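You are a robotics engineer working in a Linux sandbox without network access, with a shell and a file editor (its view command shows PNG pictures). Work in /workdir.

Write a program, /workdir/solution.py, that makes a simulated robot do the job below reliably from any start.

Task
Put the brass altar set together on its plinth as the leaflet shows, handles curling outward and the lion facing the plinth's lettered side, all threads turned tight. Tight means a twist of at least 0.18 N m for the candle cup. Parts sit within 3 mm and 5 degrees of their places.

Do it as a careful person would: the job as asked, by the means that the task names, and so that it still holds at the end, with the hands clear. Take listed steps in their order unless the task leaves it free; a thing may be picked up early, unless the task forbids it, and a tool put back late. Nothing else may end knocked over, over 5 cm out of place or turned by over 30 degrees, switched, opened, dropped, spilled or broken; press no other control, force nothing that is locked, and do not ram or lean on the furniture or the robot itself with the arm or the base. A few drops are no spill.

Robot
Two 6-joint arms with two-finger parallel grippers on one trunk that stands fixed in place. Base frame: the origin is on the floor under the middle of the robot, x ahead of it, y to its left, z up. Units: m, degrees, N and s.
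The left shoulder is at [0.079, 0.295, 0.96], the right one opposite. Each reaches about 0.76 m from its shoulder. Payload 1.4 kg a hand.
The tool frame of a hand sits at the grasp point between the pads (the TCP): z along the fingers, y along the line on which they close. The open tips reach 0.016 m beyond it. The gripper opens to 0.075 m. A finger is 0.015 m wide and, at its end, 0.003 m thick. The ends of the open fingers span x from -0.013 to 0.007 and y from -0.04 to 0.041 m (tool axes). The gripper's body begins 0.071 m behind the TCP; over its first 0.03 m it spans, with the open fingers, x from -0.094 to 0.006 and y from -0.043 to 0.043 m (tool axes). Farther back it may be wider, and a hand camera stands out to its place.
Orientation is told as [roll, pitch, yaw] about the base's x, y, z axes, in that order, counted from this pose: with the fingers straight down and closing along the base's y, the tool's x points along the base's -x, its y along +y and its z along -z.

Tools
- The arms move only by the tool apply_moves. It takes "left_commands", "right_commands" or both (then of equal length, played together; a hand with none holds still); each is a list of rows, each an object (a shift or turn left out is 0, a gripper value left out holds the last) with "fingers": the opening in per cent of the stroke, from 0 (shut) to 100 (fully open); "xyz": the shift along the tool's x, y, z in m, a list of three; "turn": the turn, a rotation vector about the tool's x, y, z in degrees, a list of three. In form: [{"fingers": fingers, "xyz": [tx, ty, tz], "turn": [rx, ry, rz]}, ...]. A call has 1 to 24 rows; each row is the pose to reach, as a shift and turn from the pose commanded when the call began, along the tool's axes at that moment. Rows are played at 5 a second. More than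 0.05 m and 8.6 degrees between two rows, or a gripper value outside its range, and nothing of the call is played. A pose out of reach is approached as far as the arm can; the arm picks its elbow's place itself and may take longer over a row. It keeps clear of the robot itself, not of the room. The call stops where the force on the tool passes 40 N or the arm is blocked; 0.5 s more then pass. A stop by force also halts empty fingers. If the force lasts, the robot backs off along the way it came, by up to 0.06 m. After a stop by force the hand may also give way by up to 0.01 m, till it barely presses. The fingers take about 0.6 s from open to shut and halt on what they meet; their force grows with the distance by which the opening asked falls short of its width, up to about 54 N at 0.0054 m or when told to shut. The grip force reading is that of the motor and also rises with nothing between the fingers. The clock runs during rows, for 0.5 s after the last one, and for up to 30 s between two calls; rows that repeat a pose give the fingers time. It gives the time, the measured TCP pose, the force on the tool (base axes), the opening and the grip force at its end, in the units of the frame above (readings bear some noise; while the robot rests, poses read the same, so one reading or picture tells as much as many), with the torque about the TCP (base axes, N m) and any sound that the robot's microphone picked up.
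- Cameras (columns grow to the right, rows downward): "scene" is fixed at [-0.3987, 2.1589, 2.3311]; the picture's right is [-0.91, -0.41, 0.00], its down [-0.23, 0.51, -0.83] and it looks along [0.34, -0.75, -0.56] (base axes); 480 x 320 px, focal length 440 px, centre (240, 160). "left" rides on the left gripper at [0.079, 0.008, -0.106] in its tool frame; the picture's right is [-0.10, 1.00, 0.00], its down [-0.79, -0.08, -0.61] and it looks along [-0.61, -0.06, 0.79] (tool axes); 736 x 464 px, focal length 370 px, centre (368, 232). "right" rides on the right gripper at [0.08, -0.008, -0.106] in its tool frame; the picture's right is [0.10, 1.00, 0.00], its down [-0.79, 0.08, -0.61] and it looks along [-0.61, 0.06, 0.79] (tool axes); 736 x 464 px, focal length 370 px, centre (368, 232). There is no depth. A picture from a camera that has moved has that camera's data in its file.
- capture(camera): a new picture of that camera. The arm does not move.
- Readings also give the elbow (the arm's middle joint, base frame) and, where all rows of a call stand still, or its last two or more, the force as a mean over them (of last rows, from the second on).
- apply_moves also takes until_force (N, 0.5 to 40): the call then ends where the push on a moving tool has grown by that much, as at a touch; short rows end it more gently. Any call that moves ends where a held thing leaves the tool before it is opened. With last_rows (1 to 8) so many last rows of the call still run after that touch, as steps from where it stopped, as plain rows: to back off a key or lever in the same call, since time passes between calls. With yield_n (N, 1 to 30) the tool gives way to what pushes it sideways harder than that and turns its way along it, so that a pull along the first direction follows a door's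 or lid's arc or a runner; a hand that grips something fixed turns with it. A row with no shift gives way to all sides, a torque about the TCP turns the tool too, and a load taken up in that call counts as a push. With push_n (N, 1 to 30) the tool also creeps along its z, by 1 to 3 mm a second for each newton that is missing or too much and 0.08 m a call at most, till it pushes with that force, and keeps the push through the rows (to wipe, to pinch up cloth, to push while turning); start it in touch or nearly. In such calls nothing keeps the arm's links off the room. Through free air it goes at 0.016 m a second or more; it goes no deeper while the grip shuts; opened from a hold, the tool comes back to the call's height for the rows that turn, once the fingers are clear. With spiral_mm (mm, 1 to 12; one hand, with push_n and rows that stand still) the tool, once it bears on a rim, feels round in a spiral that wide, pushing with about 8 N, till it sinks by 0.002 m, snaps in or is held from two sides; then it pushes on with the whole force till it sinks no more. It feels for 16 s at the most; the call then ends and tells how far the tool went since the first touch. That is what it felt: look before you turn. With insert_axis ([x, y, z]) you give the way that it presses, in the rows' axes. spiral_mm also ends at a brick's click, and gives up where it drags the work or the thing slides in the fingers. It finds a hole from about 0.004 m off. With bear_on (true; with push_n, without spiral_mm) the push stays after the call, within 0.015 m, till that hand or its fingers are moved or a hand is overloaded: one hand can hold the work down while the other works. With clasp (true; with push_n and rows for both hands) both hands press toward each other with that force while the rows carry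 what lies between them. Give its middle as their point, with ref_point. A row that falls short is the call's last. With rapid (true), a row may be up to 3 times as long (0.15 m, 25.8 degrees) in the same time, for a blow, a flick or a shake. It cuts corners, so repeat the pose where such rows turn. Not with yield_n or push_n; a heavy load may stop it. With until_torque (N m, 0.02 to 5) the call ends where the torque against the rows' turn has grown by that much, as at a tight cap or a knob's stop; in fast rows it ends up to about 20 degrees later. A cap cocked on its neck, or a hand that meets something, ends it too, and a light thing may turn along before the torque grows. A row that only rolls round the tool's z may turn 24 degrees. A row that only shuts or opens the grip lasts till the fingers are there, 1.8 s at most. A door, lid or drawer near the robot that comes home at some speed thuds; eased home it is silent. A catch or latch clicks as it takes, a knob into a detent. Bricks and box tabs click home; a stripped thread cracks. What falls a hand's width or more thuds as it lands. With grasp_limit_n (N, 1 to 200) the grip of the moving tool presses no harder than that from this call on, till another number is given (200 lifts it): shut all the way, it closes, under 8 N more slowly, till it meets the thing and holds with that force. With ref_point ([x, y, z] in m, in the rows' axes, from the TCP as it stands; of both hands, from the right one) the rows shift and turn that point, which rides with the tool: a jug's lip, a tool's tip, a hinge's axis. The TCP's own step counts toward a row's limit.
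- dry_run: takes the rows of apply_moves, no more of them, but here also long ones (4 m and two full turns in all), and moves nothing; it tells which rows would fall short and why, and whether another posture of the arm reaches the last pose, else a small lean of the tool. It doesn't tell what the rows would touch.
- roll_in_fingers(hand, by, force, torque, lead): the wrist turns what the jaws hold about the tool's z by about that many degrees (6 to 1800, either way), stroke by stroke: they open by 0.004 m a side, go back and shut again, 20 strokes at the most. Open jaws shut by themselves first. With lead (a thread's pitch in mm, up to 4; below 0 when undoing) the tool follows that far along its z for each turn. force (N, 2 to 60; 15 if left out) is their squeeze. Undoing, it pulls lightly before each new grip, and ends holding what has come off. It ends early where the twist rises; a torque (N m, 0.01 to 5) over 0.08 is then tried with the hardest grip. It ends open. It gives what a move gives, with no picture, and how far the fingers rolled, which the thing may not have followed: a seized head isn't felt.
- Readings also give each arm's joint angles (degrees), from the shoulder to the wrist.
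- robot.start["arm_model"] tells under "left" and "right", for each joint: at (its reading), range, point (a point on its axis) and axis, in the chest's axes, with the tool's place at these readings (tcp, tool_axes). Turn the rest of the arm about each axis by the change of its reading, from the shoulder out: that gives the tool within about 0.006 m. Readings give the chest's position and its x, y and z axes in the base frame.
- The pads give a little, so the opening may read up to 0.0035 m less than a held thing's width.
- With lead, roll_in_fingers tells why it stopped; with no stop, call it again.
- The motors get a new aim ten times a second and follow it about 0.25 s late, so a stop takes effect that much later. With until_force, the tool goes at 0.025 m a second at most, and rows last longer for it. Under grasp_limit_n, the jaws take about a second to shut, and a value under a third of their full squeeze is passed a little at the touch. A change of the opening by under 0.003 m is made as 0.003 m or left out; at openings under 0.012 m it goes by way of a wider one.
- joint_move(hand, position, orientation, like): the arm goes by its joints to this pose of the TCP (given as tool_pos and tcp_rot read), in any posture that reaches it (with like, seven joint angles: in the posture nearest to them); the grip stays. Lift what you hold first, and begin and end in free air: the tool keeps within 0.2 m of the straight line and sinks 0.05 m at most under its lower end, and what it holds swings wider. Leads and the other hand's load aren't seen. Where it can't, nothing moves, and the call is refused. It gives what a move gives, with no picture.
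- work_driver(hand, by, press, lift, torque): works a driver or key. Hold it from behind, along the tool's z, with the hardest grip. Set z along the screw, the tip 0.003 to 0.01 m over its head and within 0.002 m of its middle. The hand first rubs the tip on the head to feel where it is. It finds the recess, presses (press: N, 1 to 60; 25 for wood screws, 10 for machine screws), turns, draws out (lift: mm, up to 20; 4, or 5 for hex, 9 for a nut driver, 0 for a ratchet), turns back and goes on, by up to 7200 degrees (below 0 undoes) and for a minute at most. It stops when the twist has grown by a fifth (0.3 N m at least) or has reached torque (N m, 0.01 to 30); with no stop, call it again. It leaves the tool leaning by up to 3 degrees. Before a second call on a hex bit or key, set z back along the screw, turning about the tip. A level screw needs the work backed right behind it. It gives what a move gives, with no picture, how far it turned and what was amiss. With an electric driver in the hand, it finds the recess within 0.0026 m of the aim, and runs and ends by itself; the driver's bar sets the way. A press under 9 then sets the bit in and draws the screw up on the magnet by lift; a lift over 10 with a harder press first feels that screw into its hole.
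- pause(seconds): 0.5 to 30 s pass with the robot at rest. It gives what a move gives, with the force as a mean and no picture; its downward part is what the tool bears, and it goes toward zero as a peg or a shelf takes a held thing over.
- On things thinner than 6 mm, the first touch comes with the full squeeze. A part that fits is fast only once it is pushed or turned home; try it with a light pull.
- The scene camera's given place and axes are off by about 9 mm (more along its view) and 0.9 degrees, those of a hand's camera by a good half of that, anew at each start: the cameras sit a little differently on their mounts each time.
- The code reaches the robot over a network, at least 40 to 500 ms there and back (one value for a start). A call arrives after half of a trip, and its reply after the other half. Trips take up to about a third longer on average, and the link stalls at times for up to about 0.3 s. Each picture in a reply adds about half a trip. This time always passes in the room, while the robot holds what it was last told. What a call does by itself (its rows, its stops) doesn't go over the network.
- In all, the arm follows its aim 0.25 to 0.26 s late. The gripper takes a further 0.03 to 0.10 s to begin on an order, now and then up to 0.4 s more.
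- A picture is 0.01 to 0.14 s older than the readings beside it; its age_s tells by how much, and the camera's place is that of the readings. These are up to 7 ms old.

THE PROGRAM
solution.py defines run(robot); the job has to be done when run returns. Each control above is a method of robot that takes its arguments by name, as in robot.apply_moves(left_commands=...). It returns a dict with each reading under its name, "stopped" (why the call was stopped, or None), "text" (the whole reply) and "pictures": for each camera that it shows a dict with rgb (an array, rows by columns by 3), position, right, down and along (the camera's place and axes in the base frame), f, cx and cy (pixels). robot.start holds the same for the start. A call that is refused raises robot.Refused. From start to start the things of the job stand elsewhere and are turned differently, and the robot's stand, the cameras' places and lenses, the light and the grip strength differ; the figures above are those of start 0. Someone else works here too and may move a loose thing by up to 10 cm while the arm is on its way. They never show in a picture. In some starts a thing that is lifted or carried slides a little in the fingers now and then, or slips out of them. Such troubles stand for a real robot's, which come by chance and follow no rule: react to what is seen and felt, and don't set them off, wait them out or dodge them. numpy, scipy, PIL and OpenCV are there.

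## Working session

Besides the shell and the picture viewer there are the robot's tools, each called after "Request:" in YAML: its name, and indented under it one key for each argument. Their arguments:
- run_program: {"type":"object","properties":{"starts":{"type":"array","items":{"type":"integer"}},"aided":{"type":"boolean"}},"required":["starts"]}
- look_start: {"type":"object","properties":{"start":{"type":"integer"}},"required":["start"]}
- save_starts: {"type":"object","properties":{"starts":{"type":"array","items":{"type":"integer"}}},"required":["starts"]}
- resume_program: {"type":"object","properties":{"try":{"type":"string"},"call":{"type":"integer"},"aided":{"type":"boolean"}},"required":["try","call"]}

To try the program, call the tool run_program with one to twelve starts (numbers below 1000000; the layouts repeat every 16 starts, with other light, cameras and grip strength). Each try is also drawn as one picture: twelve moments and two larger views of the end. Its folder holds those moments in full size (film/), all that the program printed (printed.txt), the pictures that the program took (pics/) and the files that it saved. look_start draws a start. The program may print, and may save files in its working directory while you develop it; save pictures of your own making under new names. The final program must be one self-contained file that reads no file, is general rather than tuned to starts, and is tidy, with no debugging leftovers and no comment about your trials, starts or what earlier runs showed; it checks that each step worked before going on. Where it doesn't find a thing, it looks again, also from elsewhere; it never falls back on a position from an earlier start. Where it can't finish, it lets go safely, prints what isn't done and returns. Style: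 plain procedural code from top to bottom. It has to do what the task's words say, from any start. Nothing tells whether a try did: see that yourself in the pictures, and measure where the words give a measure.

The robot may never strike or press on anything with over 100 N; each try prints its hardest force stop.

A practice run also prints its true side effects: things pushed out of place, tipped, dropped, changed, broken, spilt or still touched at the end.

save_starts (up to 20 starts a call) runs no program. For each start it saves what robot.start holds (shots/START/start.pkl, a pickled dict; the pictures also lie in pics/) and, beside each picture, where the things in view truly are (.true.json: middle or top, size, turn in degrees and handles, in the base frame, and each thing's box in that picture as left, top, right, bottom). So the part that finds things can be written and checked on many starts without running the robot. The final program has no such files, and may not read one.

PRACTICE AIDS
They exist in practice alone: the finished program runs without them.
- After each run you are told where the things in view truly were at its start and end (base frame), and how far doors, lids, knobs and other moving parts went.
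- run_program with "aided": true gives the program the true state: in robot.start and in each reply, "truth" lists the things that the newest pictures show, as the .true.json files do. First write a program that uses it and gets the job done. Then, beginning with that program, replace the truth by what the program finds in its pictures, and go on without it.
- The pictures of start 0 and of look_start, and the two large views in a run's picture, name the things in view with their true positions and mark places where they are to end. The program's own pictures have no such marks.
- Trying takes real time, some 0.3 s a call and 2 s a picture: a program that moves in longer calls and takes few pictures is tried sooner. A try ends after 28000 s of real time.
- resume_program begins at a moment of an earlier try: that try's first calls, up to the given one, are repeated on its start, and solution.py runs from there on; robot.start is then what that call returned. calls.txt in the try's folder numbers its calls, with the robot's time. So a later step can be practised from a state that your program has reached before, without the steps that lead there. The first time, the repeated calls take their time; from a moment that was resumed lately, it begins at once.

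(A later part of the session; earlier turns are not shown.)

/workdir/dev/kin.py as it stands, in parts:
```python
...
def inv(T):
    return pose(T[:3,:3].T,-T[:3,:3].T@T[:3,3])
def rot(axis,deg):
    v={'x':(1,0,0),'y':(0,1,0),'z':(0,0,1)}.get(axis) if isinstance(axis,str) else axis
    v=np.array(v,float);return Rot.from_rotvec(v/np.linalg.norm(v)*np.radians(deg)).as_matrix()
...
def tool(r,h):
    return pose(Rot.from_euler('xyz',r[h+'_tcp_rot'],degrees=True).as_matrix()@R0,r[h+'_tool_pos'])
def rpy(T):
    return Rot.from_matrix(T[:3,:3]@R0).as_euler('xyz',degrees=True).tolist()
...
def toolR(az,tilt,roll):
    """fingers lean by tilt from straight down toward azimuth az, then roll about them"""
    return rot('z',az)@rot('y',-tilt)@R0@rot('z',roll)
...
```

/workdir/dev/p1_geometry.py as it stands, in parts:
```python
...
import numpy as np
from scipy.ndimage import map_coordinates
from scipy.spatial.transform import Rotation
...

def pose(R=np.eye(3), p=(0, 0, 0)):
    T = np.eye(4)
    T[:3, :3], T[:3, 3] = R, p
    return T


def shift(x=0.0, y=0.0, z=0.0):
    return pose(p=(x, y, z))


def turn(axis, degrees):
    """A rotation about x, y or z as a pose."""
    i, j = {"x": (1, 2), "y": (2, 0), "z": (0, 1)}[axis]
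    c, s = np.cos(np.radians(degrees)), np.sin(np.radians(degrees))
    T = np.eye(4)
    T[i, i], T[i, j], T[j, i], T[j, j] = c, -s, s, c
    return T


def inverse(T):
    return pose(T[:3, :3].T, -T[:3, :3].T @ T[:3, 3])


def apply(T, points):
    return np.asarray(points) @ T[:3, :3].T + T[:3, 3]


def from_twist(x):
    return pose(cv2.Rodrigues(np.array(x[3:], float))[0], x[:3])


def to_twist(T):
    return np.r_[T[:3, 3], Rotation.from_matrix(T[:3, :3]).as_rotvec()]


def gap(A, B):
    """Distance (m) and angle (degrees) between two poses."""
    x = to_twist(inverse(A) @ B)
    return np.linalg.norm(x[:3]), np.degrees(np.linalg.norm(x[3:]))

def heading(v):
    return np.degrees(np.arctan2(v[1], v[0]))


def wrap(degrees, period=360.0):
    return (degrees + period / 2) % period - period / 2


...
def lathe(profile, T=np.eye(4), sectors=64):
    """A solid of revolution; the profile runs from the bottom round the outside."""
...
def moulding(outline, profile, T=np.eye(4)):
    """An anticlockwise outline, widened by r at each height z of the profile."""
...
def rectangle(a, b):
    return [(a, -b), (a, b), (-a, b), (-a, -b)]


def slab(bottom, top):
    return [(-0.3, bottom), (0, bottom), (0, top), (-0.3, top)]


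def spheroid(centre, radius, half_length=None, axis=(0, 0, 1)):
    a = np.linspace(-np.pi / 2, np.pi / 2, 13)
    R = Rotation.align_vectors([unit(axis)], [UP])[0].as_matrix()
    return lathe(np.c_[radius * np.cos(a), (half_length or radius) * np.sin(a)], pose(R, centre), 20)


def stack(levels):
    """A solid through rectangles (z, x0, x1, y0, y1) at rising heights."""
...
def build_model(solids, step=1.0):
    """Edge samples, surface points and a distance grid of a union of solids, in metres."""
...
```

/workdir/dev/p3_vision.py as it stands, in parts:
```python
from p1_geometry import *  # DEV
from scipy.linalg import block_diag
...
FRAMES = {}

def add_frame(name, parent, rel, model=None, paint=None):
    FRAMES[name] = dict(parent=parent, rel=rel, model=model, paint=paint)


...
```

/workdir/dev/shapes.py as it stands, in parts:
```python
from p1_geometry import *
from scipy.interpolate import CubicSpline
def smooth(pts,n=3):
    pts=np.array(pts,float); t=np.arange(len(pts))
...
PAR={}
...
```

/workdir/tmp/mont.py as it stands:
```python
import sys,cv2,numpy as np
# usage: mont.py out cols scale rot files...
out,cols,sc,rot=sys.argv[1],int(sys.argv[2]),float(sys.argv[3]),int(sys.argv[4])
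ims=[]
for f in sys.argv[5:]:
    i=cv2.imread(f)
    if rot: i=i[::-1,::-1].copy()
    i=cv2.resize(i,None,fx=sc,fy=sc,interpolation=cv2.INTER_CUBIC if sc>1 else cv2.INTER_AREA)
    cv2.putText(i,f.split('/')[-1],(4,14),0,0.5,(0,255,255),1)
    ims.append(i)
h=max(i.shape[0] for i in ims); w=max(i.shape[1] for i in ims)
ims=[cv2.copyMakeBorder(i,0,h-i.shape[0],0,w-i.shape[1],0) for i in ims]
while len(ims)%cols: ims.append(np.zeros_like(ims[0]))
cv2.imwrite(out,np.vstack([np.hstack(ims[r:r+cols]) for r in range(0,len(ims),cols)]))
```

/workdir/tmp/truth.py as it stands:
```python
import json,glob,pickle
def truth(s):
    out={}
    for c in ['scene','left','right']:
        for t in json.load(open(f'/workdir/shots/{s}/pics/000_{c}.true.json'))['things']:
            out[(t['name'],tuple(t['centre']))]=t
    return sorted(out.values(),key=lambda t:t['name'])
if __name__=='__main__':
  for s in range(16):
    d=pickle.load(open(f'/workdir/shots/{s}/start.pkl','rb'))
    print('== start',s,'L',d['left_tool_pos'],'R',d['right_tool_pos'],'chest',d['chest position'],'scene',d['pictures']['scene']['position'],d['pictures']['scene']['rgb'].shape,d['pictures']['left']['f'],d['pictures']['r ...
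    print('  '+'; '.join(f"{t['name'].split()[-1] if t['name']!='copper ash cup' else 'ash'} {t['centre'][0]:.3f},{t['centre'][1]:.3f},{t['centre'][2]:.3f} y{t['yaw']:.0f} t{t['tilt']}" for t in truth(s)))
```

View /workdir/tmp/m.png

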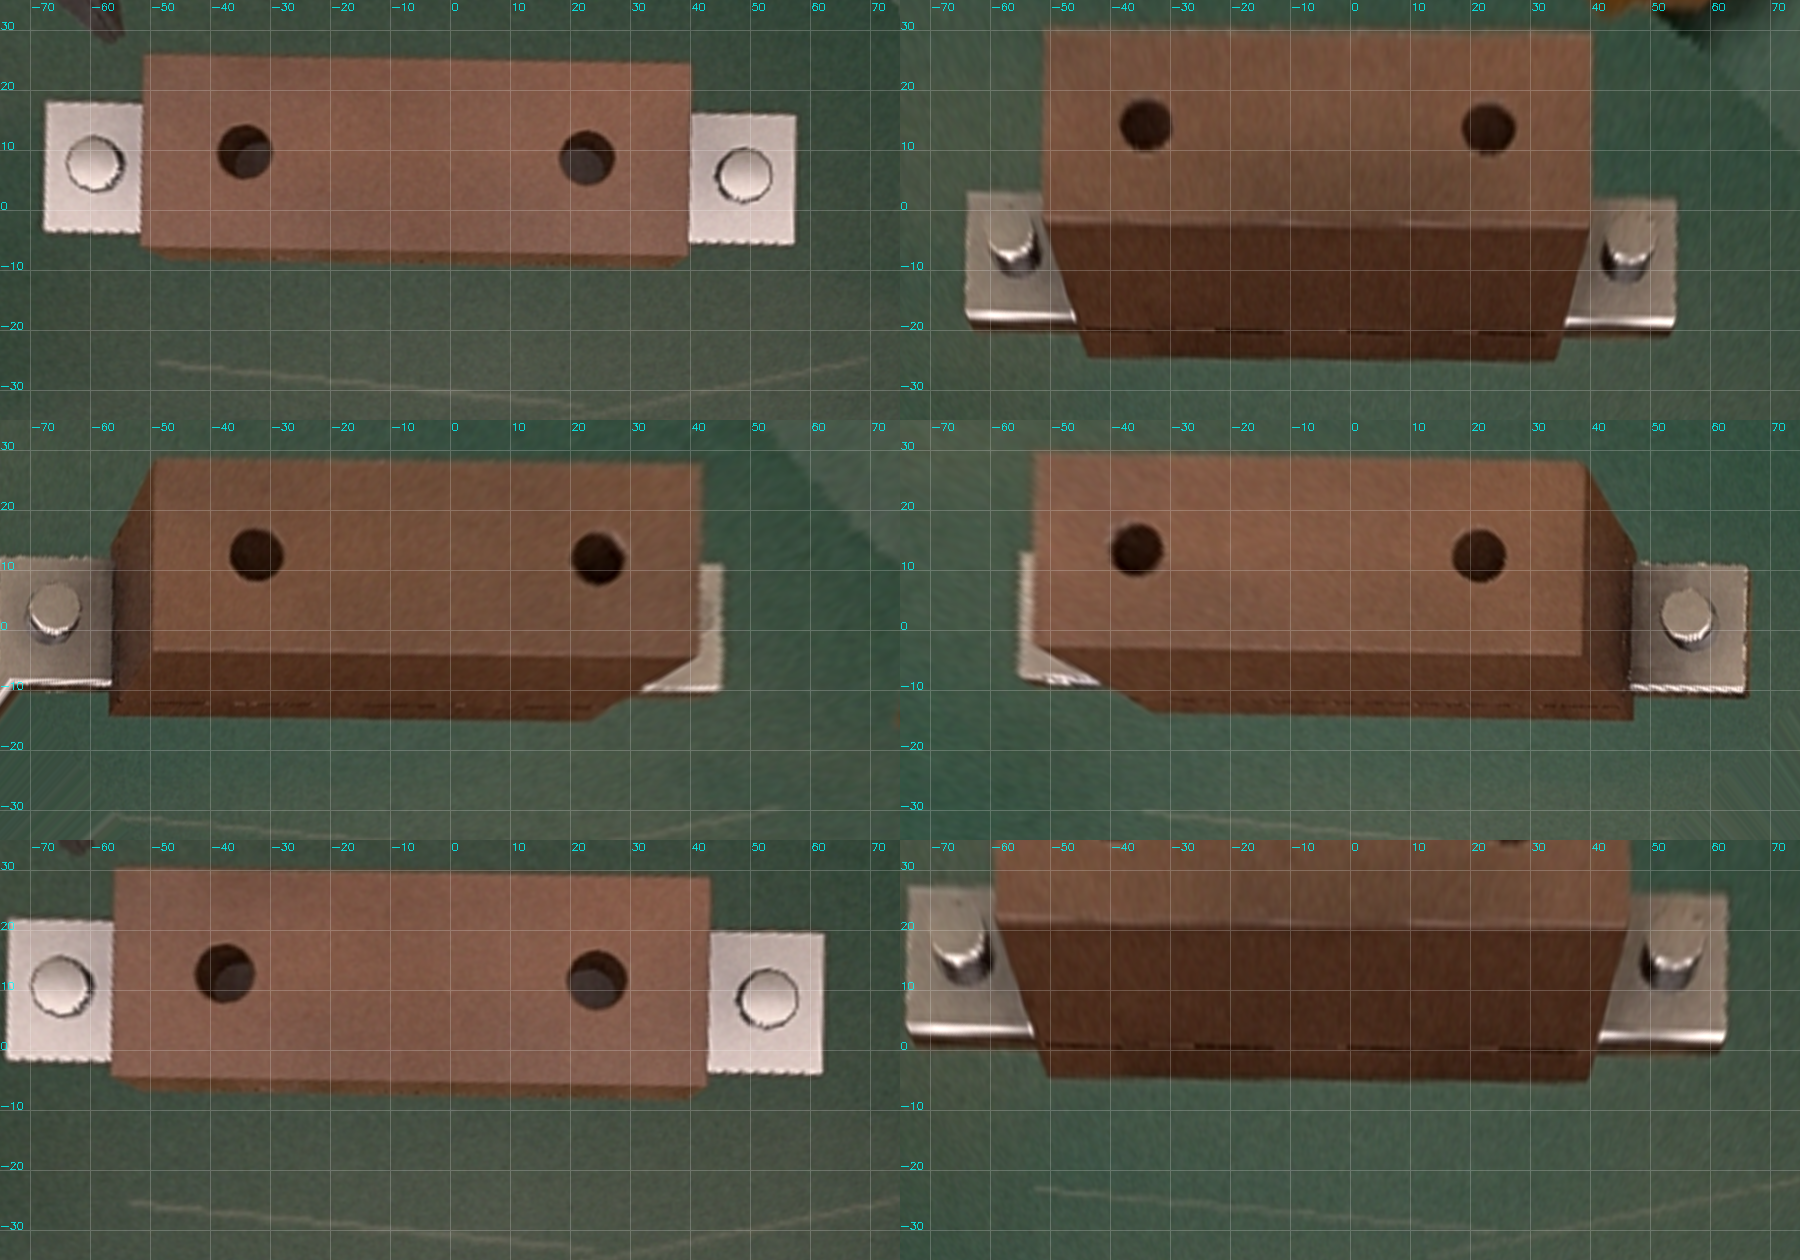

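```bash
cd /workdir
python3 -c "
import pickle
for s in range(16):
    d=pickle.load(open(f'shots/{s}/start.pkl','rb')); print(d['chest position'],d['chest axes'][0],d['left_opening'],d['left_tool_pos'],d['right_tool_pos'])
" | head -16
cat > solution.py <<'E'
import sys
sys.path.insert(0,'/workdir/dev')
from explore import *
def run(robot):
    h='left'; st=dict(cmd=None,r=None)
    def jm(T):
        st['r']=robot.joint_move(hand=h,position=T[:3,3].tolist(),orientation=rpy(T)); st['cmd']=T.copy()
    def rows(Ts,**kw):
        R=[]
        for T in Ts:
            D=inv(st['cmd'])@T; R.append(dict(xyz=D[:3,3].tolist(),turn=Rot.from_matrix(D[:3,:3]).as_rotvec(degrees=True).tolist()))
        st['r']=robot.apply_moves(left_commands=R,**kw); st['cmd']=Ts[-1].copy()
    def err(ref=None):
        T=tool(st['r'],h); C=st['cmd'] if ref is None else ref
        return np.r_[(T[:3,3]-C[:3,3])*1000,Rot.from_matrix(T[:3,:3]@C[:3,:3].T).as_rotvec(degrees=True)].round(1)
    def sh(T,v): T=T.copy(); T[:3,3]+=np.array(v)/1000; return T
    P=pose(toolR(-10,35,0),[0.55,0.22,0.93]); jm(P); print('jm',err())
    for k in range(2): st['r']=robot.pause(seconds=1); print('pause',err())
    for ax in range(3):
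        out=[]
        for d in [0.5]*6+[-0.5]*12+[0.5]*6:
            rows([sh(st['cmd'],np.eye(3)[ax]*d)]); out.append(err(P)[ax])
        print('steps',ax,np.array(out),err(P))
    for v in ([20,0,0],[-20,0,0],[0,20,0],[0,-20,0],[0,0,20],[0,0,-20],[0,0,20]):
        rows([sh(P,v)]); rows([sh(P,np.array(v)*k/4) for k in (3,2,1,0)]); a=err(); st['r']=robot.pause(seconds=1); print('from',v,a,err(),st['r']['left_ft_force'])
    rows([sh(P,[0,0,30])])
    for k in range(6):
        rows([sh(st['cmd'],[0,0,-5])]); print('down',err())
    Q=[pose(rot('z',a)@P[:3,:3],P[:3,3]) for a in range(0,49,8)]
    for k in range(2):
        rows(Q[1:]); print('swing',err()); rows(Q[::-1]+[pose(rot('z',-a)@P[:3,:3],P[:3,3]) for a in range(8,49,8)]); print('swing',err()); rows([pose(rot('z',-a)@P[:3,:3],P[:3,3]) for a in range(40,-1,-8)]); print('back',err())
    jm(pose(toolR(0,30,0),[0.45,0.50,0.90])); robot.apply_moves(left_commands=[dict(fingers=0)])
    P=st['cmd']; rows([sh(P,[0,0,-k*30]) for k in range(1,5)]); P=st['cmd']; print('low',err())
    for f,step in ((2,2),(4,2),(4,5),(8,2)):
        jm(sh(P,[0,0,8])); rows([P])
        rows([sh(P,[0,0,-k*step]) for k in range(1,min(25,45//step))],until_force=f); print(f,step,st['r']['stopped'],err(P),st['r']['left_ft_force']); 
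        if f==2: print(st['r']['text'])
        C=tool(st['r'],h); st['cmd']=C
        if f>=4:
            for k in range(4): rows([sh(st['cmd'],[0,0,-2])]); print('  press',err(C),st['r']['left_ft_force'])
        rows([sh(C,[0,0,20])]); print('  up',err())
E
```

```text
[0.0001, 0.0001, 0.9602] [1.0, -0.0004, 0.0] 0.0749 [0.3353, 0.2105, 0.9655] [0.2911, -0.4127, 0.9638]
[0.0001, 0.0, 0.96] [1.0, 0.0, 0.0] 0.0749 [0.3065, 0.2467, 0.9658] [0.2713, -0.0405, 1.0038]
[0.0, -0.0, 0.9599] [1.0, -0.0004, 0.0] 0.0749 [0.3072, 0.1321, 0.9654] [0.3087, -0.1266, 0.9661]
[0.0001, -0.0001, 0.9599] [1.0, 0.0, 0.0] 0.075 [0.3172, 0.2366, 0.9654] [0.2688, -0.0434, 0.9975]
[-0.0, 0.0, 0.96] [1.0, 0.0, 0.0] 0.075 [0.3475, 0.1882, 0.9654] [0.2742, -0.4394, 0.9644]
[-0.0002, 0.0001, 0.96] [1.0, -0.0004, 0.0] 0.075 [0.2583, 0.4611, 1.0174] [0.2602, -0.4587, 0.9972]
[-0.0002, -0.0, 0.9599] [1.0, -0.0004, 0.0] 0.075 [0.3257, 0.2245, 1.0144] [0.3147, -0.1116, 0.9659]
[-0.0, -0.0, 0.9599] [1.0, -0.0004, 0.0] 0.0749 [0.3086, 0.1292, 0.9669] [0.3469, -0.1887, 0.9666]
[0.0, 0.0001, 0.96] [1.0, -0.0004, 0.0] 0.075 [0.2782, 0.3258, 1.0081] [0.2728, 0.0076, 0.9661]
[0.0001, 0.0001, 0.96] [1.0, 0.0, 0.0] 0.0752 [0.2541, 0.4662, 1.0156] [0.3203, -0.0944, 0.9655]
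[0.0, 0.0001, 0.96] [1.0, -0.0004, 0.0] 0.075 [0.3395, 0.2013, 0.9655] [0.3131, -0.1163, 0.9657]
[-0.0001, 0.0001, 0.9601] [1.0, -0.0004, 0.0] 0.075 [0.3466, 0.2735, 0.9869] [0.273, -0.0106, 0.9658]
[0.0001, 0.0001, 0.9599] [1.0, -0.0004, 0.0] 0.075 [0.2891, 0.1689, 1.0126] [0.2506, -0.1099, 1.0249]
[0.0001, -0.0, 0.96] [1.0, -0.0004, 0.0] 0.0749 [0.2644, 0.46, 0.9637] [0.3178, -0.1058, 0.9656]
[0.0, -0.0001, 0.96] [1.0, -0.0004, 0.0] 0.0749 [0.2918, 0.2675, 0.9656] [0.2996, -0.3917, 0.9631]
[-0.0001, 0.0, 0.96] [1.0, -0.0004, 0.0] 0.0749 [0.338, 0.2547, 0.9656] [0.2948, -0.4081, 0.9923]
```

Request:
run_program:
  starts: [4]

```text
start 4: the program ran to its end; ended at 139 s after 140 calls; force stops 0; side effects: none; picture: runs/006_start4/film.png
truly, at the start (base frame, m): wooden plinth middle [0.513, 0.109, 0.757], turned -89.0 degrees; brass censer middle [0.539, 0.453, 0.788], turned 167.0 degrees; copper ash cup middle [0.332, 0.264, 0.763], turned 176.0 degrees; lion lid middle [0.386, 0.364, 0.771], turned -177.0 degrees; curled handle middle [0.337, 0.005, 0.747], turned -13.0 degrees; brass candlestick middle [0.544, -0.147, 0.806], turned 108.0 degrees; drip pan middle [0.681, -0.011, 0.748], turned -126.0 degrees; curled handle middle [0.452, -0.202, 0.747], turned 142.0 degrees; brass candlestick middle [0.534, -0.312, 0.806], turned 158.0 degrees; drip pan middle [0.698, -0.289, 0.748], turned 59.0 degrees; candle cup middle [0.412, 0.075, 0.755], turned -68.0 degrees; candle cup middle [0.401, -0.113, 0.755], turned 108.0 degrees
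truly, at the end (base frame, m): wooden plinth middle [0.513, 0.109, 0.757], turned -89.0 degrees; brass censer middle [0.539, 0.453, 0.788], turned 167.0 degrees; copper ash cup middle [0.332, 0.264, 0.763], turned 176.0 degrees; lion lid middle [0.386, 0.364, 0.771], turned -177.0 degrees; curled handle middle [0.337, 0.005, 0.747], turned -13.0 degrees; brass candlestick middle [0.544, -0.147, 0.806], turned 108.0 degrees; drip pan middle [0.681, -0.011, 0.748], turned -126.0 degrees; curled handle middle [0.452, -0.202, 0.747], turned 142.0 degrees; brass candlestick middle [0.534, -0.312, 0.806], turned 158.0 degrees; drip pan middle [0.698, -0.289, 0.748], turned 59.0 degrees; candle cup middle [0.412, 0.075, 0.755], turned -68.0 degrees; candle cup middle [0.401, -0.113, 0.755], turned 108.0 degrees
-1.1 -0.8 -7.6  0.1  0.2 -0.1] [-2.2, 0.3, -0.6]
time: 112.6
left_tool_pos: [0.4489, 0.4992, 0.7724]
left_tcp_rot: [0.1, -29.8, -0.1]
left_ft_force: [-2.2, 0.3, -0.6]
left_ft_torque: [-0.01, 0.02, -0.02]
left_opening: 0.0
left_grasp_force: 45.8
left_joint angles: [-30.0, 36.4, 0.0, 109.1, 8.1, 75.6, -26.7]
left_elbow: [0.2129, 0.3881, 1.1731]
right_tool_pos: [0.2741, -0.4394, 0.9644]
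right_tcp_rot: [-0.4, 0.2, -0.3]
right_ft_force: [0.6, -0.4, 0.2]
right_ft_torque: [-0.01, -0.01, 0.0]
right_opening: 0.075
right_grasp_force: 0.0
right_joint angles: [-28.1, 4.7, 0.0, 103.2, 72.0, 90.5, -27.8]
right_elbow: [0.0971, -0.3199, 1.2229]
left joints allow a turn about the tool's z of: [90.0, -150.0]
chest position: [-0.0, 0.0, 0.96]
chest axes: [[1.0, 0.0, 0.0], [0.0, 1.0, 0.0], [0.0, 0.0, 1.0]]
head pan, tilt: [11.8, 60.3]
stopped in row 5 (left hand): the force on the tool changed by as much as was asked; the commanded pose now lies on the row's line, as far along as the tool got
  up [ 1.3  0.6 -0.3  0.1 -0.2  0. ]
4 2 stopped in row 15 (left hand): the force on the tool changed by as much as was asked; the commanded pose now lies on the row's line, as far along as the tool got [  0.1  -0.7 -23.2   0.2  -0.   -0.1] [-1.5, -1.5, 2.5]
  press [-0.1  0.  -0.4  0.   0.   0. ] [-1.8, -1.0, 3.5]
  press [-0.6  0.6 -0.7 -0.1  0.1  0.1] [-3.8, -2.0, 7.7]
  press [-0.7  0.5 -1.4 -0.1  0.1  0.1] [-6.6, -1.6, 11.3]
  press [-0.6  0.3 -2.1 -0.5  0.2  0. ] [-8.5, -2.8, 19.7]
  up [-0.5 -0.2 -1.8 -0.3  0.1  0. ]
4 5 stopped in row 7 (left hand): the force on the tool changed by as much as was asked; the commanded pose now lies on the row's line, as far along as the tool got [  0.9  -0.9 -23.3  -0.1   0.   -0.1] [-0.2, 0.0, 1.0]
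  press [-0.2  0.1 -0.3 -0.  -0.1 -0. ] [-0.9, 0.3, 5.5]
  press [-0.5  0.5 -0.9 -0.1  0.   0. ] [-5.1, -1.7, 10.4]
  press [-0.6  0.5 -1.2 -0.3 -0.   0. ] [-5.1, -2.2, 12.7]
  press [-0.4  0.  -1.9 -0.3 -0.  -0. ] [-6.3, -2.2, 15.7]
  up [-1.  -0.6 -3.2 -0.3 -0.  -0. ]
8 2 stopped in row 15 (left hand): the force on the tool changed by as much as was asked; the commanded pose now lies on the row's line, as far along as the tool got [  0.   -0.7 -23.2  -0.4  -0.   -0.2] [-0.2, 0.6, 2.2]
  press [ 0.  -0.2 -0.5  0.1  0.1  0. ] [-0.9, 0.0, 4.7]
  press [ 0.2 -0.4 -1.1  0.1  0.1  0. ] [-3.4, -0.5, 8.9]
  press [ 0.1 -0.5 -1.5  0.1  0.1  0. ] [-4.4, -0.5, 12.2]
  press [-0.2 -0.5 -1.9  0.1  0.1  0. ] [-4.8, -1.3, 16.2]
  up [-0.8 -0.8 -2.7  0.1  0.1  0. ]
```

```bash
cd /workdir && head -40 runs/006_start4/printed.txt
```

```text
jm [-1.4  0.3  0.4 -0.  -0.   0.2]
pause [-1.3  0.4  0.5 -0.  -0.   0.2]
pause [-1.2  0.4  0.5 -0.  -0.   0.2]
steps 0 [-0.8  0.4  1.   1.1  1.5  1.5  1.6  1.6  1.7  0.9  0.9 -1.1 -1.8 -2.1 -2.7 -2.7 -3.5 -4.5 -4.  -3.1 -3.1 -1.8 -1.7 -0.7] [-0.7  0.8  1.2 -0.  -0.2  0.2]
steps 1 [ 0.9  1.4  1.4  2.2  2.3  2.3  2.5  2.   1.2  1.2  0.5  0.  -0.1 -1.3 -2.1 -2.1 -3.1 -3.1 -3.1 -3.1 -2.5 -1.  -0.6 -0.1] [ 0.5 -0.1  0.5  0.  -0.2  0.1]
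steps 2 [ 0.6  1.   2.3  2.4  2.6  2.7  3.1  1.7  1.6  0.6  0.6  0.5 -1.4 -1.4 -1.8 -1.9 -2.  -3.  -3.1 -2.4 -2.3 -1.4 -0.6  0.5] [ 1.2 -0.1  0.5  0.  -0.4  0.1]
from [20, 0, 0] [-0.7  0.5 -1.9  0.2  0.4 -0. ] [-0.8  0.5 -2.   0.2  0.4 -0. ] [1.5, -0.2, 0.7]
from [-20, 0, 0] [ 0.1 -0.9  0.9 -0.1 -0.4 -0.2] [ 0.2 -0.9  1.  -0.1 -0.5 -0.2] [-2.1, -0.2, -0.3]
from [0, 20, 0] [-0.1 -0.4  0.9 -0.1 -0.4 -0.4] [ 0.  -0.5  1.  -0.1 -0.4 -0.4] [-2.2, 0.6, 0.1]
from [0, -20, 0] [ 0.8 -1.  -0.3  0.1 -0.1  0.3] [ 0.8 -0.9 -0.3  0.1 -0.1  0.3] [2.7, 0.3, 0.2]
from [0, 0, 20] [-2.1  0.   0.1  0.1  0.1  0.3] [-2.2  0.  -0.1  0.1  0.1  0.3] [-0.3, 0.5, 0.4]
from [0, 0, -20] [ 0.5 -0.5 -2.2  0.1 -0.1  0.3] [ 0.6 -0.4 -1.4  0.  -0.2  0.2] [0.3, -1.3, -1.0]
from [0, 0, 20] [-1.3  0.1  1.6  0.1  0.1  0.3] [-1.4 -0.3  1.4  0.1  0.1  0.2] [0.3, -0.6, 0.0]
down [-1.3  0.1 -1.5  0.1  0.4  0.3]
down [-0.8  0.5 -0.1  0.1  0.1  0.3]
down [-1.   0.2  0.6  0.1  0.2  0.3]
down [-0.8  0.3  1.5  0.1 -0.   0.3]
down [-0.8  0.   2.   0.1 -0.   0.2]
down [-1.8  0.4  1.1  0.1  0.1  0.3]
swing [ 0.1 -0.1  0.8 -0.1 -0.1 -0.5]
swing [-0.2 -0.1  0.3  0.1 -0.   0.6]
back [-1.6  0.3 -2.   0.2  0.3 -0.2]
swing [-0.3  0.1  0.7  0.1 -0.2 -0.4]
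swing [ 0.7 -0.7  0.3  0.2  0.   0.3]
back [-1.4  0.5 -1.9  0.2  0.4 -0.4]
low [-0.1 -0.9  0.4  0.2 -0.  -0.1]
2 2 stopped in row 5 (left hand): the force on the tool changed by as much as was asked; the commanded pose now lies on the row's line, as far along as the tool got [-1.1 -0.8 -7.6  0.1  0.2 -0.1] [-2.2, 0.3, -0.6]
time: 112.6
left_tool_pos: [0.4489, 0.4992, 0.7724]
left_tcp_rot: [0.1, -29.8, -0.1]
left_ft_force: [-2.2, 0.3, -0.6]
left_ft_torque: [-0.01, 0.02, -0.02]
left_opening: 0.0
left_grasp_force: 45.8
left_joint angles: [-30.0, 36.4, 0.0, 109.1, 8.1, 75.6, -26.7]
left_elbow: [0.2129, 0.3881, 1.1731]
right_tool_pos: [0.2741, -0.4394, 0.9644]
right_tcp_rot: [-0.4, 0.2, -0.3]
right_ft_force: [0.6, -0.4, 0.2]
right_ft_torque: [-0.01, -0.01, 0.0]
```

```bash
cd /workdir
grep -n "^PAR" dev/shapes.py | cut -c1-900; python3 -c "
import sys; sys.path.insert(0,'tmp')
from truth import truth
print([t for t in truth(10) if 'leaf' in t['name']])"; python3 tmp/mont.py tmp/m.png 4 1 0 shots/{1,2,3,5,6,7,8,9,11,13,14,15}/pics/000_scene.png
```

```text
6:PAR={}
14:PAR['plinth']=dict(l=174.77,w=54.81,c=2.07,b=3.96,h=27.00,fo=30.83,ft=33.60,fi=27.62,fb=25.71,fz=31.29,fx=130.00,ro=12.08,rt=32.71,ri=8.93,rb=6.82,rz=29.76,rr=32.01)
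19:PAR['finger']=dict(zt=14,f=6,fs=-0.37,**{f'b{k}':v for k,v in enumerate([-90,-66,-48.28,-33.61,-19.30,-13.16,-4.89])},**{f'i{k}':v for k,v in enumerate([4.73,3.78,2.86,1.84,0,0,-0.1])},
33:PAR['censer']=dict(a0=25.00,a1=30.56,a2=38.16,a3=41.93,b0=41.03,b1=36.82,zb=53.77,rb=44.15,bd=0.27,rn=27.63,zn=77.48,zl=95.46,rl=28.94,ri=24.43,rj=23.30,zj=93.67,zf=51.45,sa=7.35,sb=7.34,s0=47.83,s1=66.00,sw=1.72,sv=3.09,s2=62.44,sx=49.29,f0=6.04,f1=5.92,f2=5.25,f3=4.92,f4=5.70,f5=8.05)
36:PAR['ash']=dict(r0=22.35,c=2.69,z1=33.99,r1=28.93,h=46.00,ri=20.76,rj=19.57,zj=42.15)
41:PAR['stick']=dict(w=24.77,h0=7.31,c=1.60,h1=10.68,d0=21.49,d1=20.71,d2=17.13,d3=12.49,zd=28.51,n=6.38,zn=37.14,b0=8.45,b1=11.25,b2=12.33,b3=12.59,b4=10.51,b5=8.50,b6=7.81,b7=7.57,r1=8.81,z1=95.09,r2=12.00,z2=99.50,z3=104.21,rs=3.92,h=131.00,cs=1.00)
44:PAR['pan']=dict(rh=4.10,r0=30.00,r=35.96,z0=5.93,z1=7.20,r2=25.82,z2=1.90,rb=11.88,h=16.00)
47:PAR['cup']=dict(rh=5.04,r0=11.33,r1=13.55,z1=13.73,r2=14.67,z2=17.89,r3=14.78,z3=32.80,r4=15.84,h=37.00,ri=10.69,zf=17.33)
54:PAR['handle']=dict(ox0=-4.06,ox1=-2.91,ox2=-9.74,ox3=-8.59,ox4=0.56,ox5=14.67,oz0=15.13,oz1=30.12,oz2=48.30,oz3=65.36,oz4=79.87,oz5=83.24,ix0=4.15,ix1=3.35,ix2=-3.48,ix3=-2.27,ix4=4.65,ix5=15.76,iz0=15.05,iz1=30.09,iz2=48.23,iz3=63.25,iz4=74.46,iz5=77.51,w=7.01,cw=7.55,cr=5.58,cx=15.56,cz=77.23,ta=4.10,tb=3.98,tc=0.91,td=1.51)
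62:PAR['lid']=dict(pr=18.50,z0=8.00,r=28.84,z1=10.89,d0=26.69,d1=23.54,d2=16.92,pe=13.93,ze=26.34,zp=26.34,heady=-4.58,headz=54.18,headr=8.40,muzy=-12.60,muzz=52.37,muzr=4.81,chesty=-2.85,chestz=39.46,chestr=8.06,chestl=8.58,chestt=-0.05,rumpy=4.69,rumpz=33.04,rumpr=8.61,rumpl=9.95,taily=13.88,tailz=44.15,tailr=3.36,taill=8.88,tailt=5.12,earx=7.51,eary=-2.86,earz=61.27,earr=1.50,earl=3.06,legx=5.06,legy=-9.14,legz=33.26,legr=2.47,legl=8.47,pawx=7.59,pawy=0.94,pawz=30.02,pawr=0.10,pawl=4.83,manea=7.97,maney=1.08,manez=52.20,maner=2.72,manes=10.32)
65:PAR['block']=dict(l=40,w=15,h=15)
[{'name': 'leaflet', 'centre': [0.732, 0.245, 0.873], 'size': [0.42, 0.193, 0.265], 'yaw': -90.0, 'tilt': 0, 'foot_top_z': [0.74, 1.005], 'box': [444, 350, 736, 464]}]
```

View /workdir/tmp/m.png

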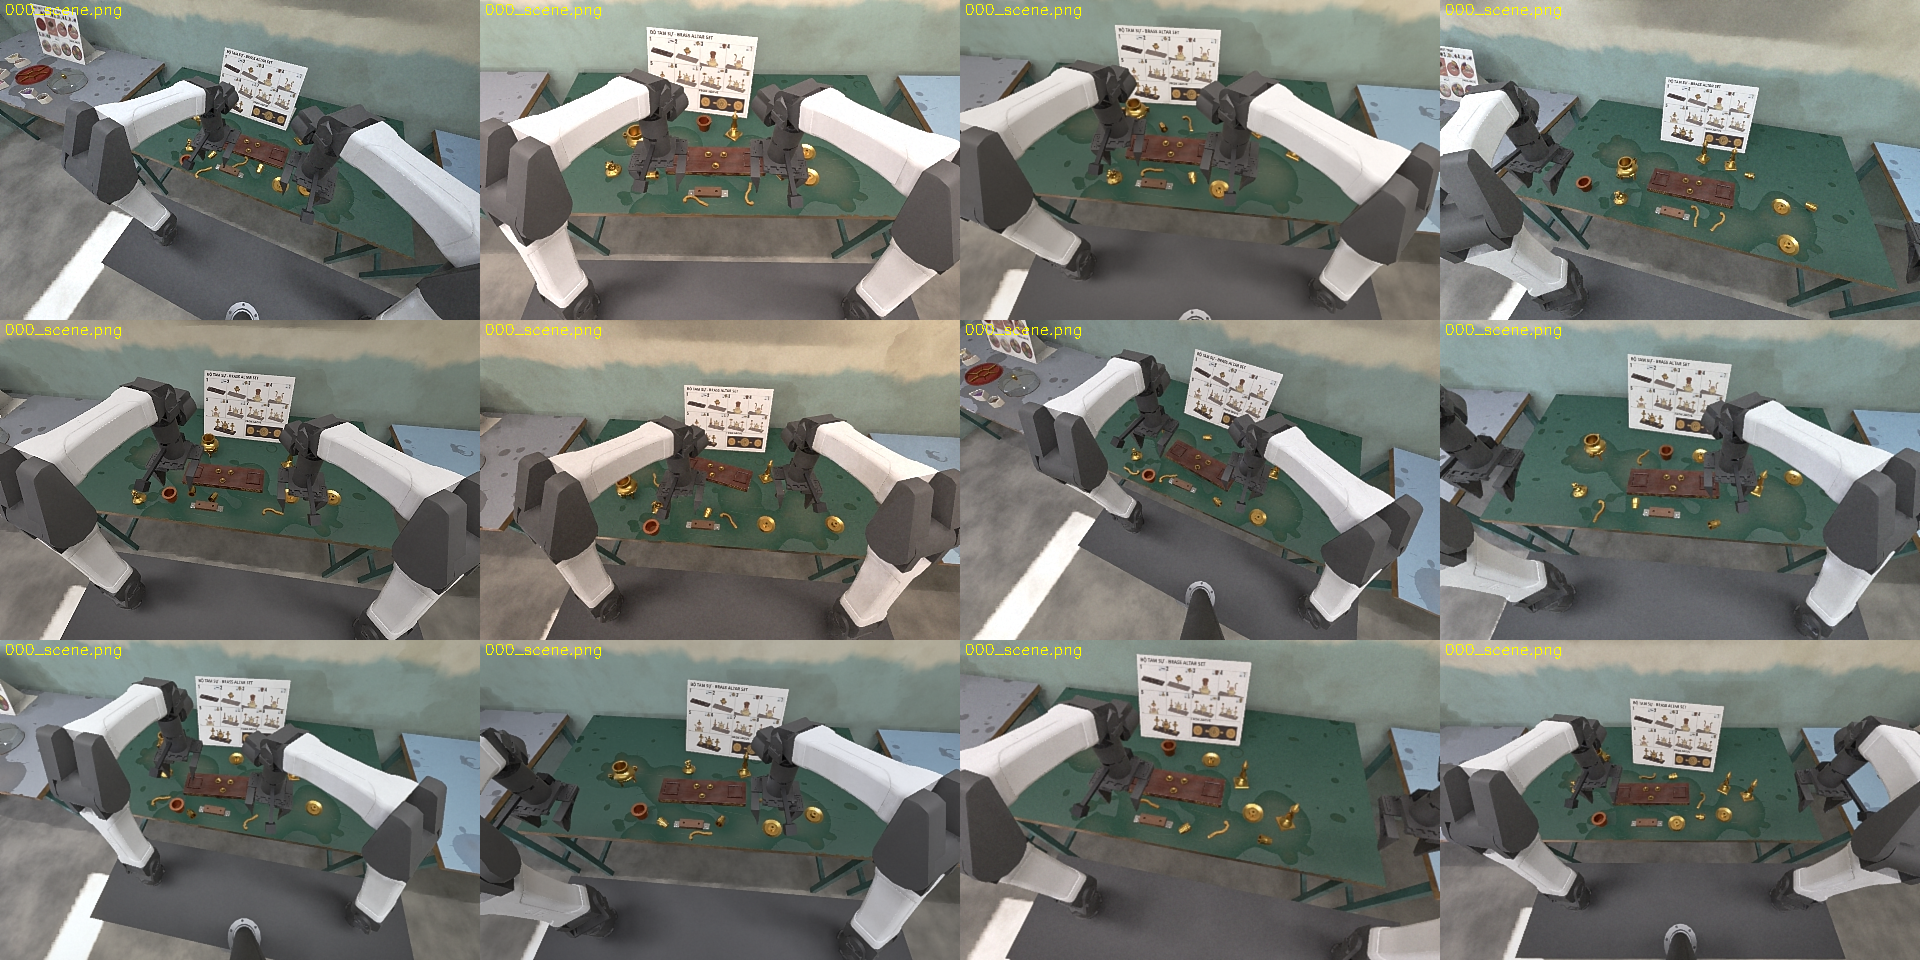

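```bash
cd /workdir && python3 - <<'E'
s=open('dev/p1_geometry.py').read()
a=s.index('def pose('); b=s.index('def from_twist')
s=s[:a]+'''def pose(R=np.eye(3), p=(0, 0, 0)):
    """A 4 x 4 pose. This and the next helpers also take stacks of poses."""
    T = np.zeros(np.broadcast_shapes(np.shape(R)[:-2], np.shape(p)[:-1]) + (4, 4))
    T[..., :3, :3], T[..., :3, 3], T[..., 3, 3] = R, p, 1
    return T


def shift(x=0.0, y=0.0, z=0.0):
    return pose(p=np.stack(np.broadcast_arrays(x, y, z), -1))


def turn(axis, degrees):
    i, j = {"x": (1, 2), "y": (2, 0), "z": (0, 1)}[axis]
    c, s = np.cos(np.radians(degrees)), np.sin(np.radians(degrees))
    T = np.tile(np.eye(4), np.shape(degrees) + (1, 1))
    T[..., i, i], T[..., i, j], T[..., j, i], T[..., j, j] = c, -s, s, c
    return T


def inverse(T):
    R = np.swapaxes(T[..., :3, :3], -1, -2)
    return pose(R, -(R @ T[..., :3, 3:])[..., 0])


def apply(T, points):
    moved = np.asarray(points) @ np.swapaxes(T[..., :3, :3], -1, -2)
    return moved + (T[:3, 3] if T.ndim == 2 else T[..., None, :3, 3])


def combine(*stacks):
    """Every product of one pose from each stack."""
    T = np.eye(4)[None]
    for stack_of_poses in stacks:
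        T = (T[:, None] @ np.reshape(stack_of_poses, (1, -1, 4, 4))).reshape(-1, 4, 4)
    return T


'''+s[b:]
s=s.replace('''def heading(v):
    return np.degrees(np.arctan2(v[1], v[0]))''','''def heading(v):
    return np.degrees(np.arctan2(v[..., 1], v[..., 0]))


def lean(T):
    """The angle of a pose's z axis from straight up."""
    return np.degrees(np.arccos(np.clip(T[..., 2, 2], -1, 1)))''')
s=s.replace('''def spheroid(''','''def box(x0, x1, y0, y1, z0, z1):
    return moulding([(x1, y0), (x1, y1), (x0, y1), (x0, y0)], slab(z0, z1))


def spheroid(''')
s=s.replace('''def spheroid(centre''','''def curve(points):
    """A smooth profile through the points."""
    t = np.arange(len(points))
    return list(CubicSpline(t, points, bc_type="natural")(np.arange(0, t[-1] + 0.1, 0.5)))


def spheroid(centre''').replace("from scipy.ndimage","from scipy.interpolate import CubicSpline\nfrom scipy.ndimage")
open('dev/p1_geometry.py','w').write(s)
E
cat > dev/p2_shapes.py <<'E'
from p1_geometry import *  # DEV

# ---------------------------------------------------------------- the things, in mm, each on its own foot

LEG_HEADINGS = (-90, 30, 150)
PLINTH_TOP = 27.0
SOCKET_X, SOCKET_TOP = 49.4, 66.0


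def plinth_solids():
    """The lettered side faces -y."""
    edge = [(2 * np.cos(a) - 2, PLINTH_TOP - 2 + 2 * np.sin(a)) for a in np.radians(np.arange(0, 91, 18))]
    frame = [(-1, 27), (0, 27), (0, 33.6), (-3.2, 33.6), (-5.1, 31.3), (-5.1, 27), (-1, 27)]
    return [moulding(rectangle(174.9, 54.9), [(-5, 4), (0, 4)] + edge + [(-5, PLINTH_TOP)])] + \
        [moulding(rectangle(30.8, 30.8), frame, shift(x)) for x in (-130, 130)]


def ring_solids():
    ring = [(11, 27), (12.1, 27), (12.1, 32.7), (8.9, 32.7), (6.8, 29.8), (6.8, 27), (11, 27)]
    return [lathe(ring, turn("z", a) @ shift(32), 40) for a in LEG_HEADINGS]


def censer_solids():
    body = [(0, 22), (16, 22.5)] + curve([(25, 26), (31, 31), (38.2, 38), (42, 46), (43.7, 52.2)]) + \
        [(44.5, 53.2), (44.5, 54.6)] + curve([(43.7, 55.5), (41.1, 63), (36.4, 70), (27.7, 77.4)]) + \
        [(27.7, 94.4), (29, 95.9), (29, 97), (24.5, 97), (23.3, 92), (23.3, 51.5), (0, 51.5)]
    socket = [(-7, 47.8), (0, 47.8), (0, SOCKET_TOP), (-1.7, SOCKET_TOP), (-3.1, 62.5), (-3.1, 51), (-7, 51)]
    leg = [(0, 0), (3.6, 0)] + curve([(6, 2), (5.9, 6), (5.2, 12), (4.9, 18), (5.7, 24), (8.1, 30)]) + [(0, 36)]
    return [lathe(body)] + [moulding(rectangle(7.4, 7.4), socket, shift(x)) for x in (-SOCKET_X, SOCKET_X)] + \
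        [lathe(leg, turn("z", a) @ shift(32), 24) for a in LEG_HEADINGS]


def ash_cup_solids():
    return [lathe([(0, 0), (19.7, 0), (22.4, 2.7), (22.4, 34), (29, 34), (29, 46), (20.8, 46), (19.6, 42.1),
                   (19.6, 3), (0, 3)])]


def handle_solids():
    """The curl points along +x."""
    inner = [(4.1, 15.1), (3.4, 30.1), (-3.5, 48.2), (-2.3, 63.2), (4.6, 74.5), (15.8, 77.5)]
    outer = [(14.7, 83.2), (0.6, 79.9), (-8.6, 65.4), (-9.7, 48.3), (-2.9, 30.1), (-4.1, 15.1)]
    return [moulding(inner + outer, slab(-7, 7), turn("x", 90)),
            lathe([(0, -7.5), (5.6, -7.5), (5.6, 7.5), (0, 7.5)], turn("x", 90) @ shift(15.6, 77.2), 32),
            moulding(rectangle(4.1, 4), [(-3, 0), (-0.9, 0), (0, 1.5), (0, 16), (-3, 16)])]


def lid_solids():
    """The lion faces -y."""
    dome = [(0, 0), (17, 0), (18.5, 1.5), (18.5, 8), (28.9, 8)] + \
        curve([(28.9, 10.9), (26.7, 15), (23.3, 19), (18.4, 23), (13.9, 26.3)]) + [(0, 26.3)]
    lion = [spheroid((0, -4.6, 54.2), 8.4), spheroid((0, -12.6, 52.4), 4.8), spheroid((0, -2.9, 39.5), 8.1, 8.6),
            spheroid((0, 4.7, 33), 8.6, 10, (0, 1, 0)), spheroid((0, 13.9, 44.1), 3.4, 8.9, (0, 0.26, 1))]
    lion += [spheroid((7.5 * k, -2.9, 61.3), 1.5, 3.1) for k in (-1, 1)]
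    lion += [spheroid((5.1 * k, -9.1, 33.3), 2.5, 8.5) for k in (-1, 1)]
    lion += [spheroid((8 * np.sin(a), 1.1, 52.2 + 8 * np.cos(a)), 2.7) for a in np.radians(np.arange(-3, 4) * 41.3)]
    return [lathe(dome)] + lion


def candlestick_solids():
    stem = [(0, 4)] + curve([(21.5, 10.7), (20.7, 14), (17.1, 20), (12.5, 28.5)]) + [(6.4, 37.1)] + \
        curve([(8.5, 42), (11.2, 48), (12.3, 54), (12.6, 60), (10.5, 66), (8.5, 72), (7.8, 80), (7.6, 90)]) + \
        [(8.8, 95.1), (12, 99.5), (12, 104.2), (3.9, 104.2), (3.9, 130), (2.9, 131), (0, 131)]
    return [moulding(rectangle(24.8, 24.8), [(-5, 0), (0, 0), (0, 7.3), (-1.6, 10.7), (-5, 10.7)]),
            lathe(stem, sectors=48)]


def pan_solids():
    return [lathe([(4.2, 0), (27, 0), (36, 5.9), (36, 7.2), (25.8, 1.9), (11.9, 1.9), (11.9, 16), (4.2, 16), (4.2, 0)])]


def candle_cup_solids():
    return [lathe([(4.6, 10), (4.6, 0), (11.3, 0), (13.5, 13.7), (14.7, 17.9), (14.8, 32.8), (15.8, 37), (10.7, 37),
                   (10.7, 17.3), (4.6, 17.3), (4.6, 10)], sectors=48)]


def leaflet_solids():
    return [moulding([(-97, 0), (97, 0), (10, 265), (2, 265)], slab(-185, 185), turn("x", 90))]


# A finger's cross-sections in the tool frame: z, x from and to, inner and outer face.
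FINGER = [(-60, -90, 6.5, 4.7, 26.3), (-44, -66, 6.4, 3.8, 20.2), (-28, -48.3, 6.2, 2.9, 13.5),
          (-12, -33.6, 6.1, 1.8, 7.1), (-2, -19.3, 6, 0, 5.5), (6, -13.2, 6, 0, 4), (14, -4.9, 5.9, -0.1, 2.6)]

# Kind: its solids, the step of its distance grid, and its material.
SHAPES = {
    "plinth": (plinth_solids, 1.2, "wood"),
    "rings": (ring_solids, 0.8, "brass"),
    "censer": (censer_solids, 1.0, "brass"),
    "ash cup": (ash_cup_solids, 0.8, "copper"),
    "handle": (handle_solids, 0.6, "brass"),
    "lid": (lid_solids, 0.8, "brass"),
    "candlestick": (candlestick_solids, 0.8, "brass"),
    "drip pan": (pan_solids, 0.6, "brass"),
    "candle cup": (candle_cup_solids, 0.6, "brass"),
    "block": (lambda: [box(-45, 45, -15.5, 15.5, 0, 20), box(-65, 65, -12, 12, 0, 3)], 1.5, "wood"),
    "leaflet": (leaflet_solids, 5.0, "paper"),
    "finger +": (lambda: [stack(FINGER)], 1.0, "grey"),
    "finger -": (lambda: [stack([(z, a, b, -d, -c) for z, a, b, c, d in FINGER])], 1.0, "grey"),
    "palm": (lambda: [box(-94, 10, -66, 66, -92, -57), box(-73, -15, -29, 29, -200, -92)], 3.0, "grey"),
}
MODELS = {}


def build_models():
    for kind, (solids, step, paint) in SHAPES.items():
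        MODELS[kind] = dict(build_model(solids(), step), paint=paint, kind=kind)
E
python3 - <<'E'
s=open('/workdir/dev/p3_vision.py').read()
s=s.replace("from p1_geometry import *  # DEV","from p2_shapes import *  # DEV")
s=s.replace('''def add_frame(name, parent, rel, model=None, paint=None):
    FRAMES[name] = dict(parent=parent, rel=rel, model=model, paint=paint)''','''def add_frame(name, parent, rel, kind=None):
    FRAMES[name] = dict(parent=parent, rel=rel, kind=kind, model=MODELS.get(kind), paint=kind and SHAPES[kind][2])''')
open('/workdir/dev/p3_vision.py','w').write(s)
E
mkdir -p old && cp dev/p3_vision.py old/ && cd dev && OPENBLAS_NUM_THREADS=1 python3 -c "
from p2_shapes import *
import time
for k,(f,s,p) in SHAPES.items():
    t=time.time(); m=build_model(f(),s); print(k,round(time.time()-t,2),m['grid'].shape,len(m['p']),len(m['skin']))
"
```

```text
plinth 0.37 (300, 100, 33) 6672 11608
rings 0.03 (108, 99, 16) 2280 339
censer 0.54 (122, 97, 105) 18645 5069
ash cup 0.04 (81, 81, 66) 6144 2217
handle 0.07 (60, 33, 147) 901 566
lid 0.68 (81, 81, 89) 10911 1517
candlestick 0.13 (70, 70, 172) 8600 1903
drip pan 0.04 (128, 128, 35) 3968 993
candle cup 0.02 (61, 61, 70) 3936 793
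block 0.01 (95, 29, 22) 850 764
leaflet 0.03 (47, 82, 61) 2512 2438
finger + 0.02 (105, 35, 82) 923 1441
finger - 0.02 (105, 35, 82) 923 1412
palm 0.03 (43, 52, 56) 1464 1216
```

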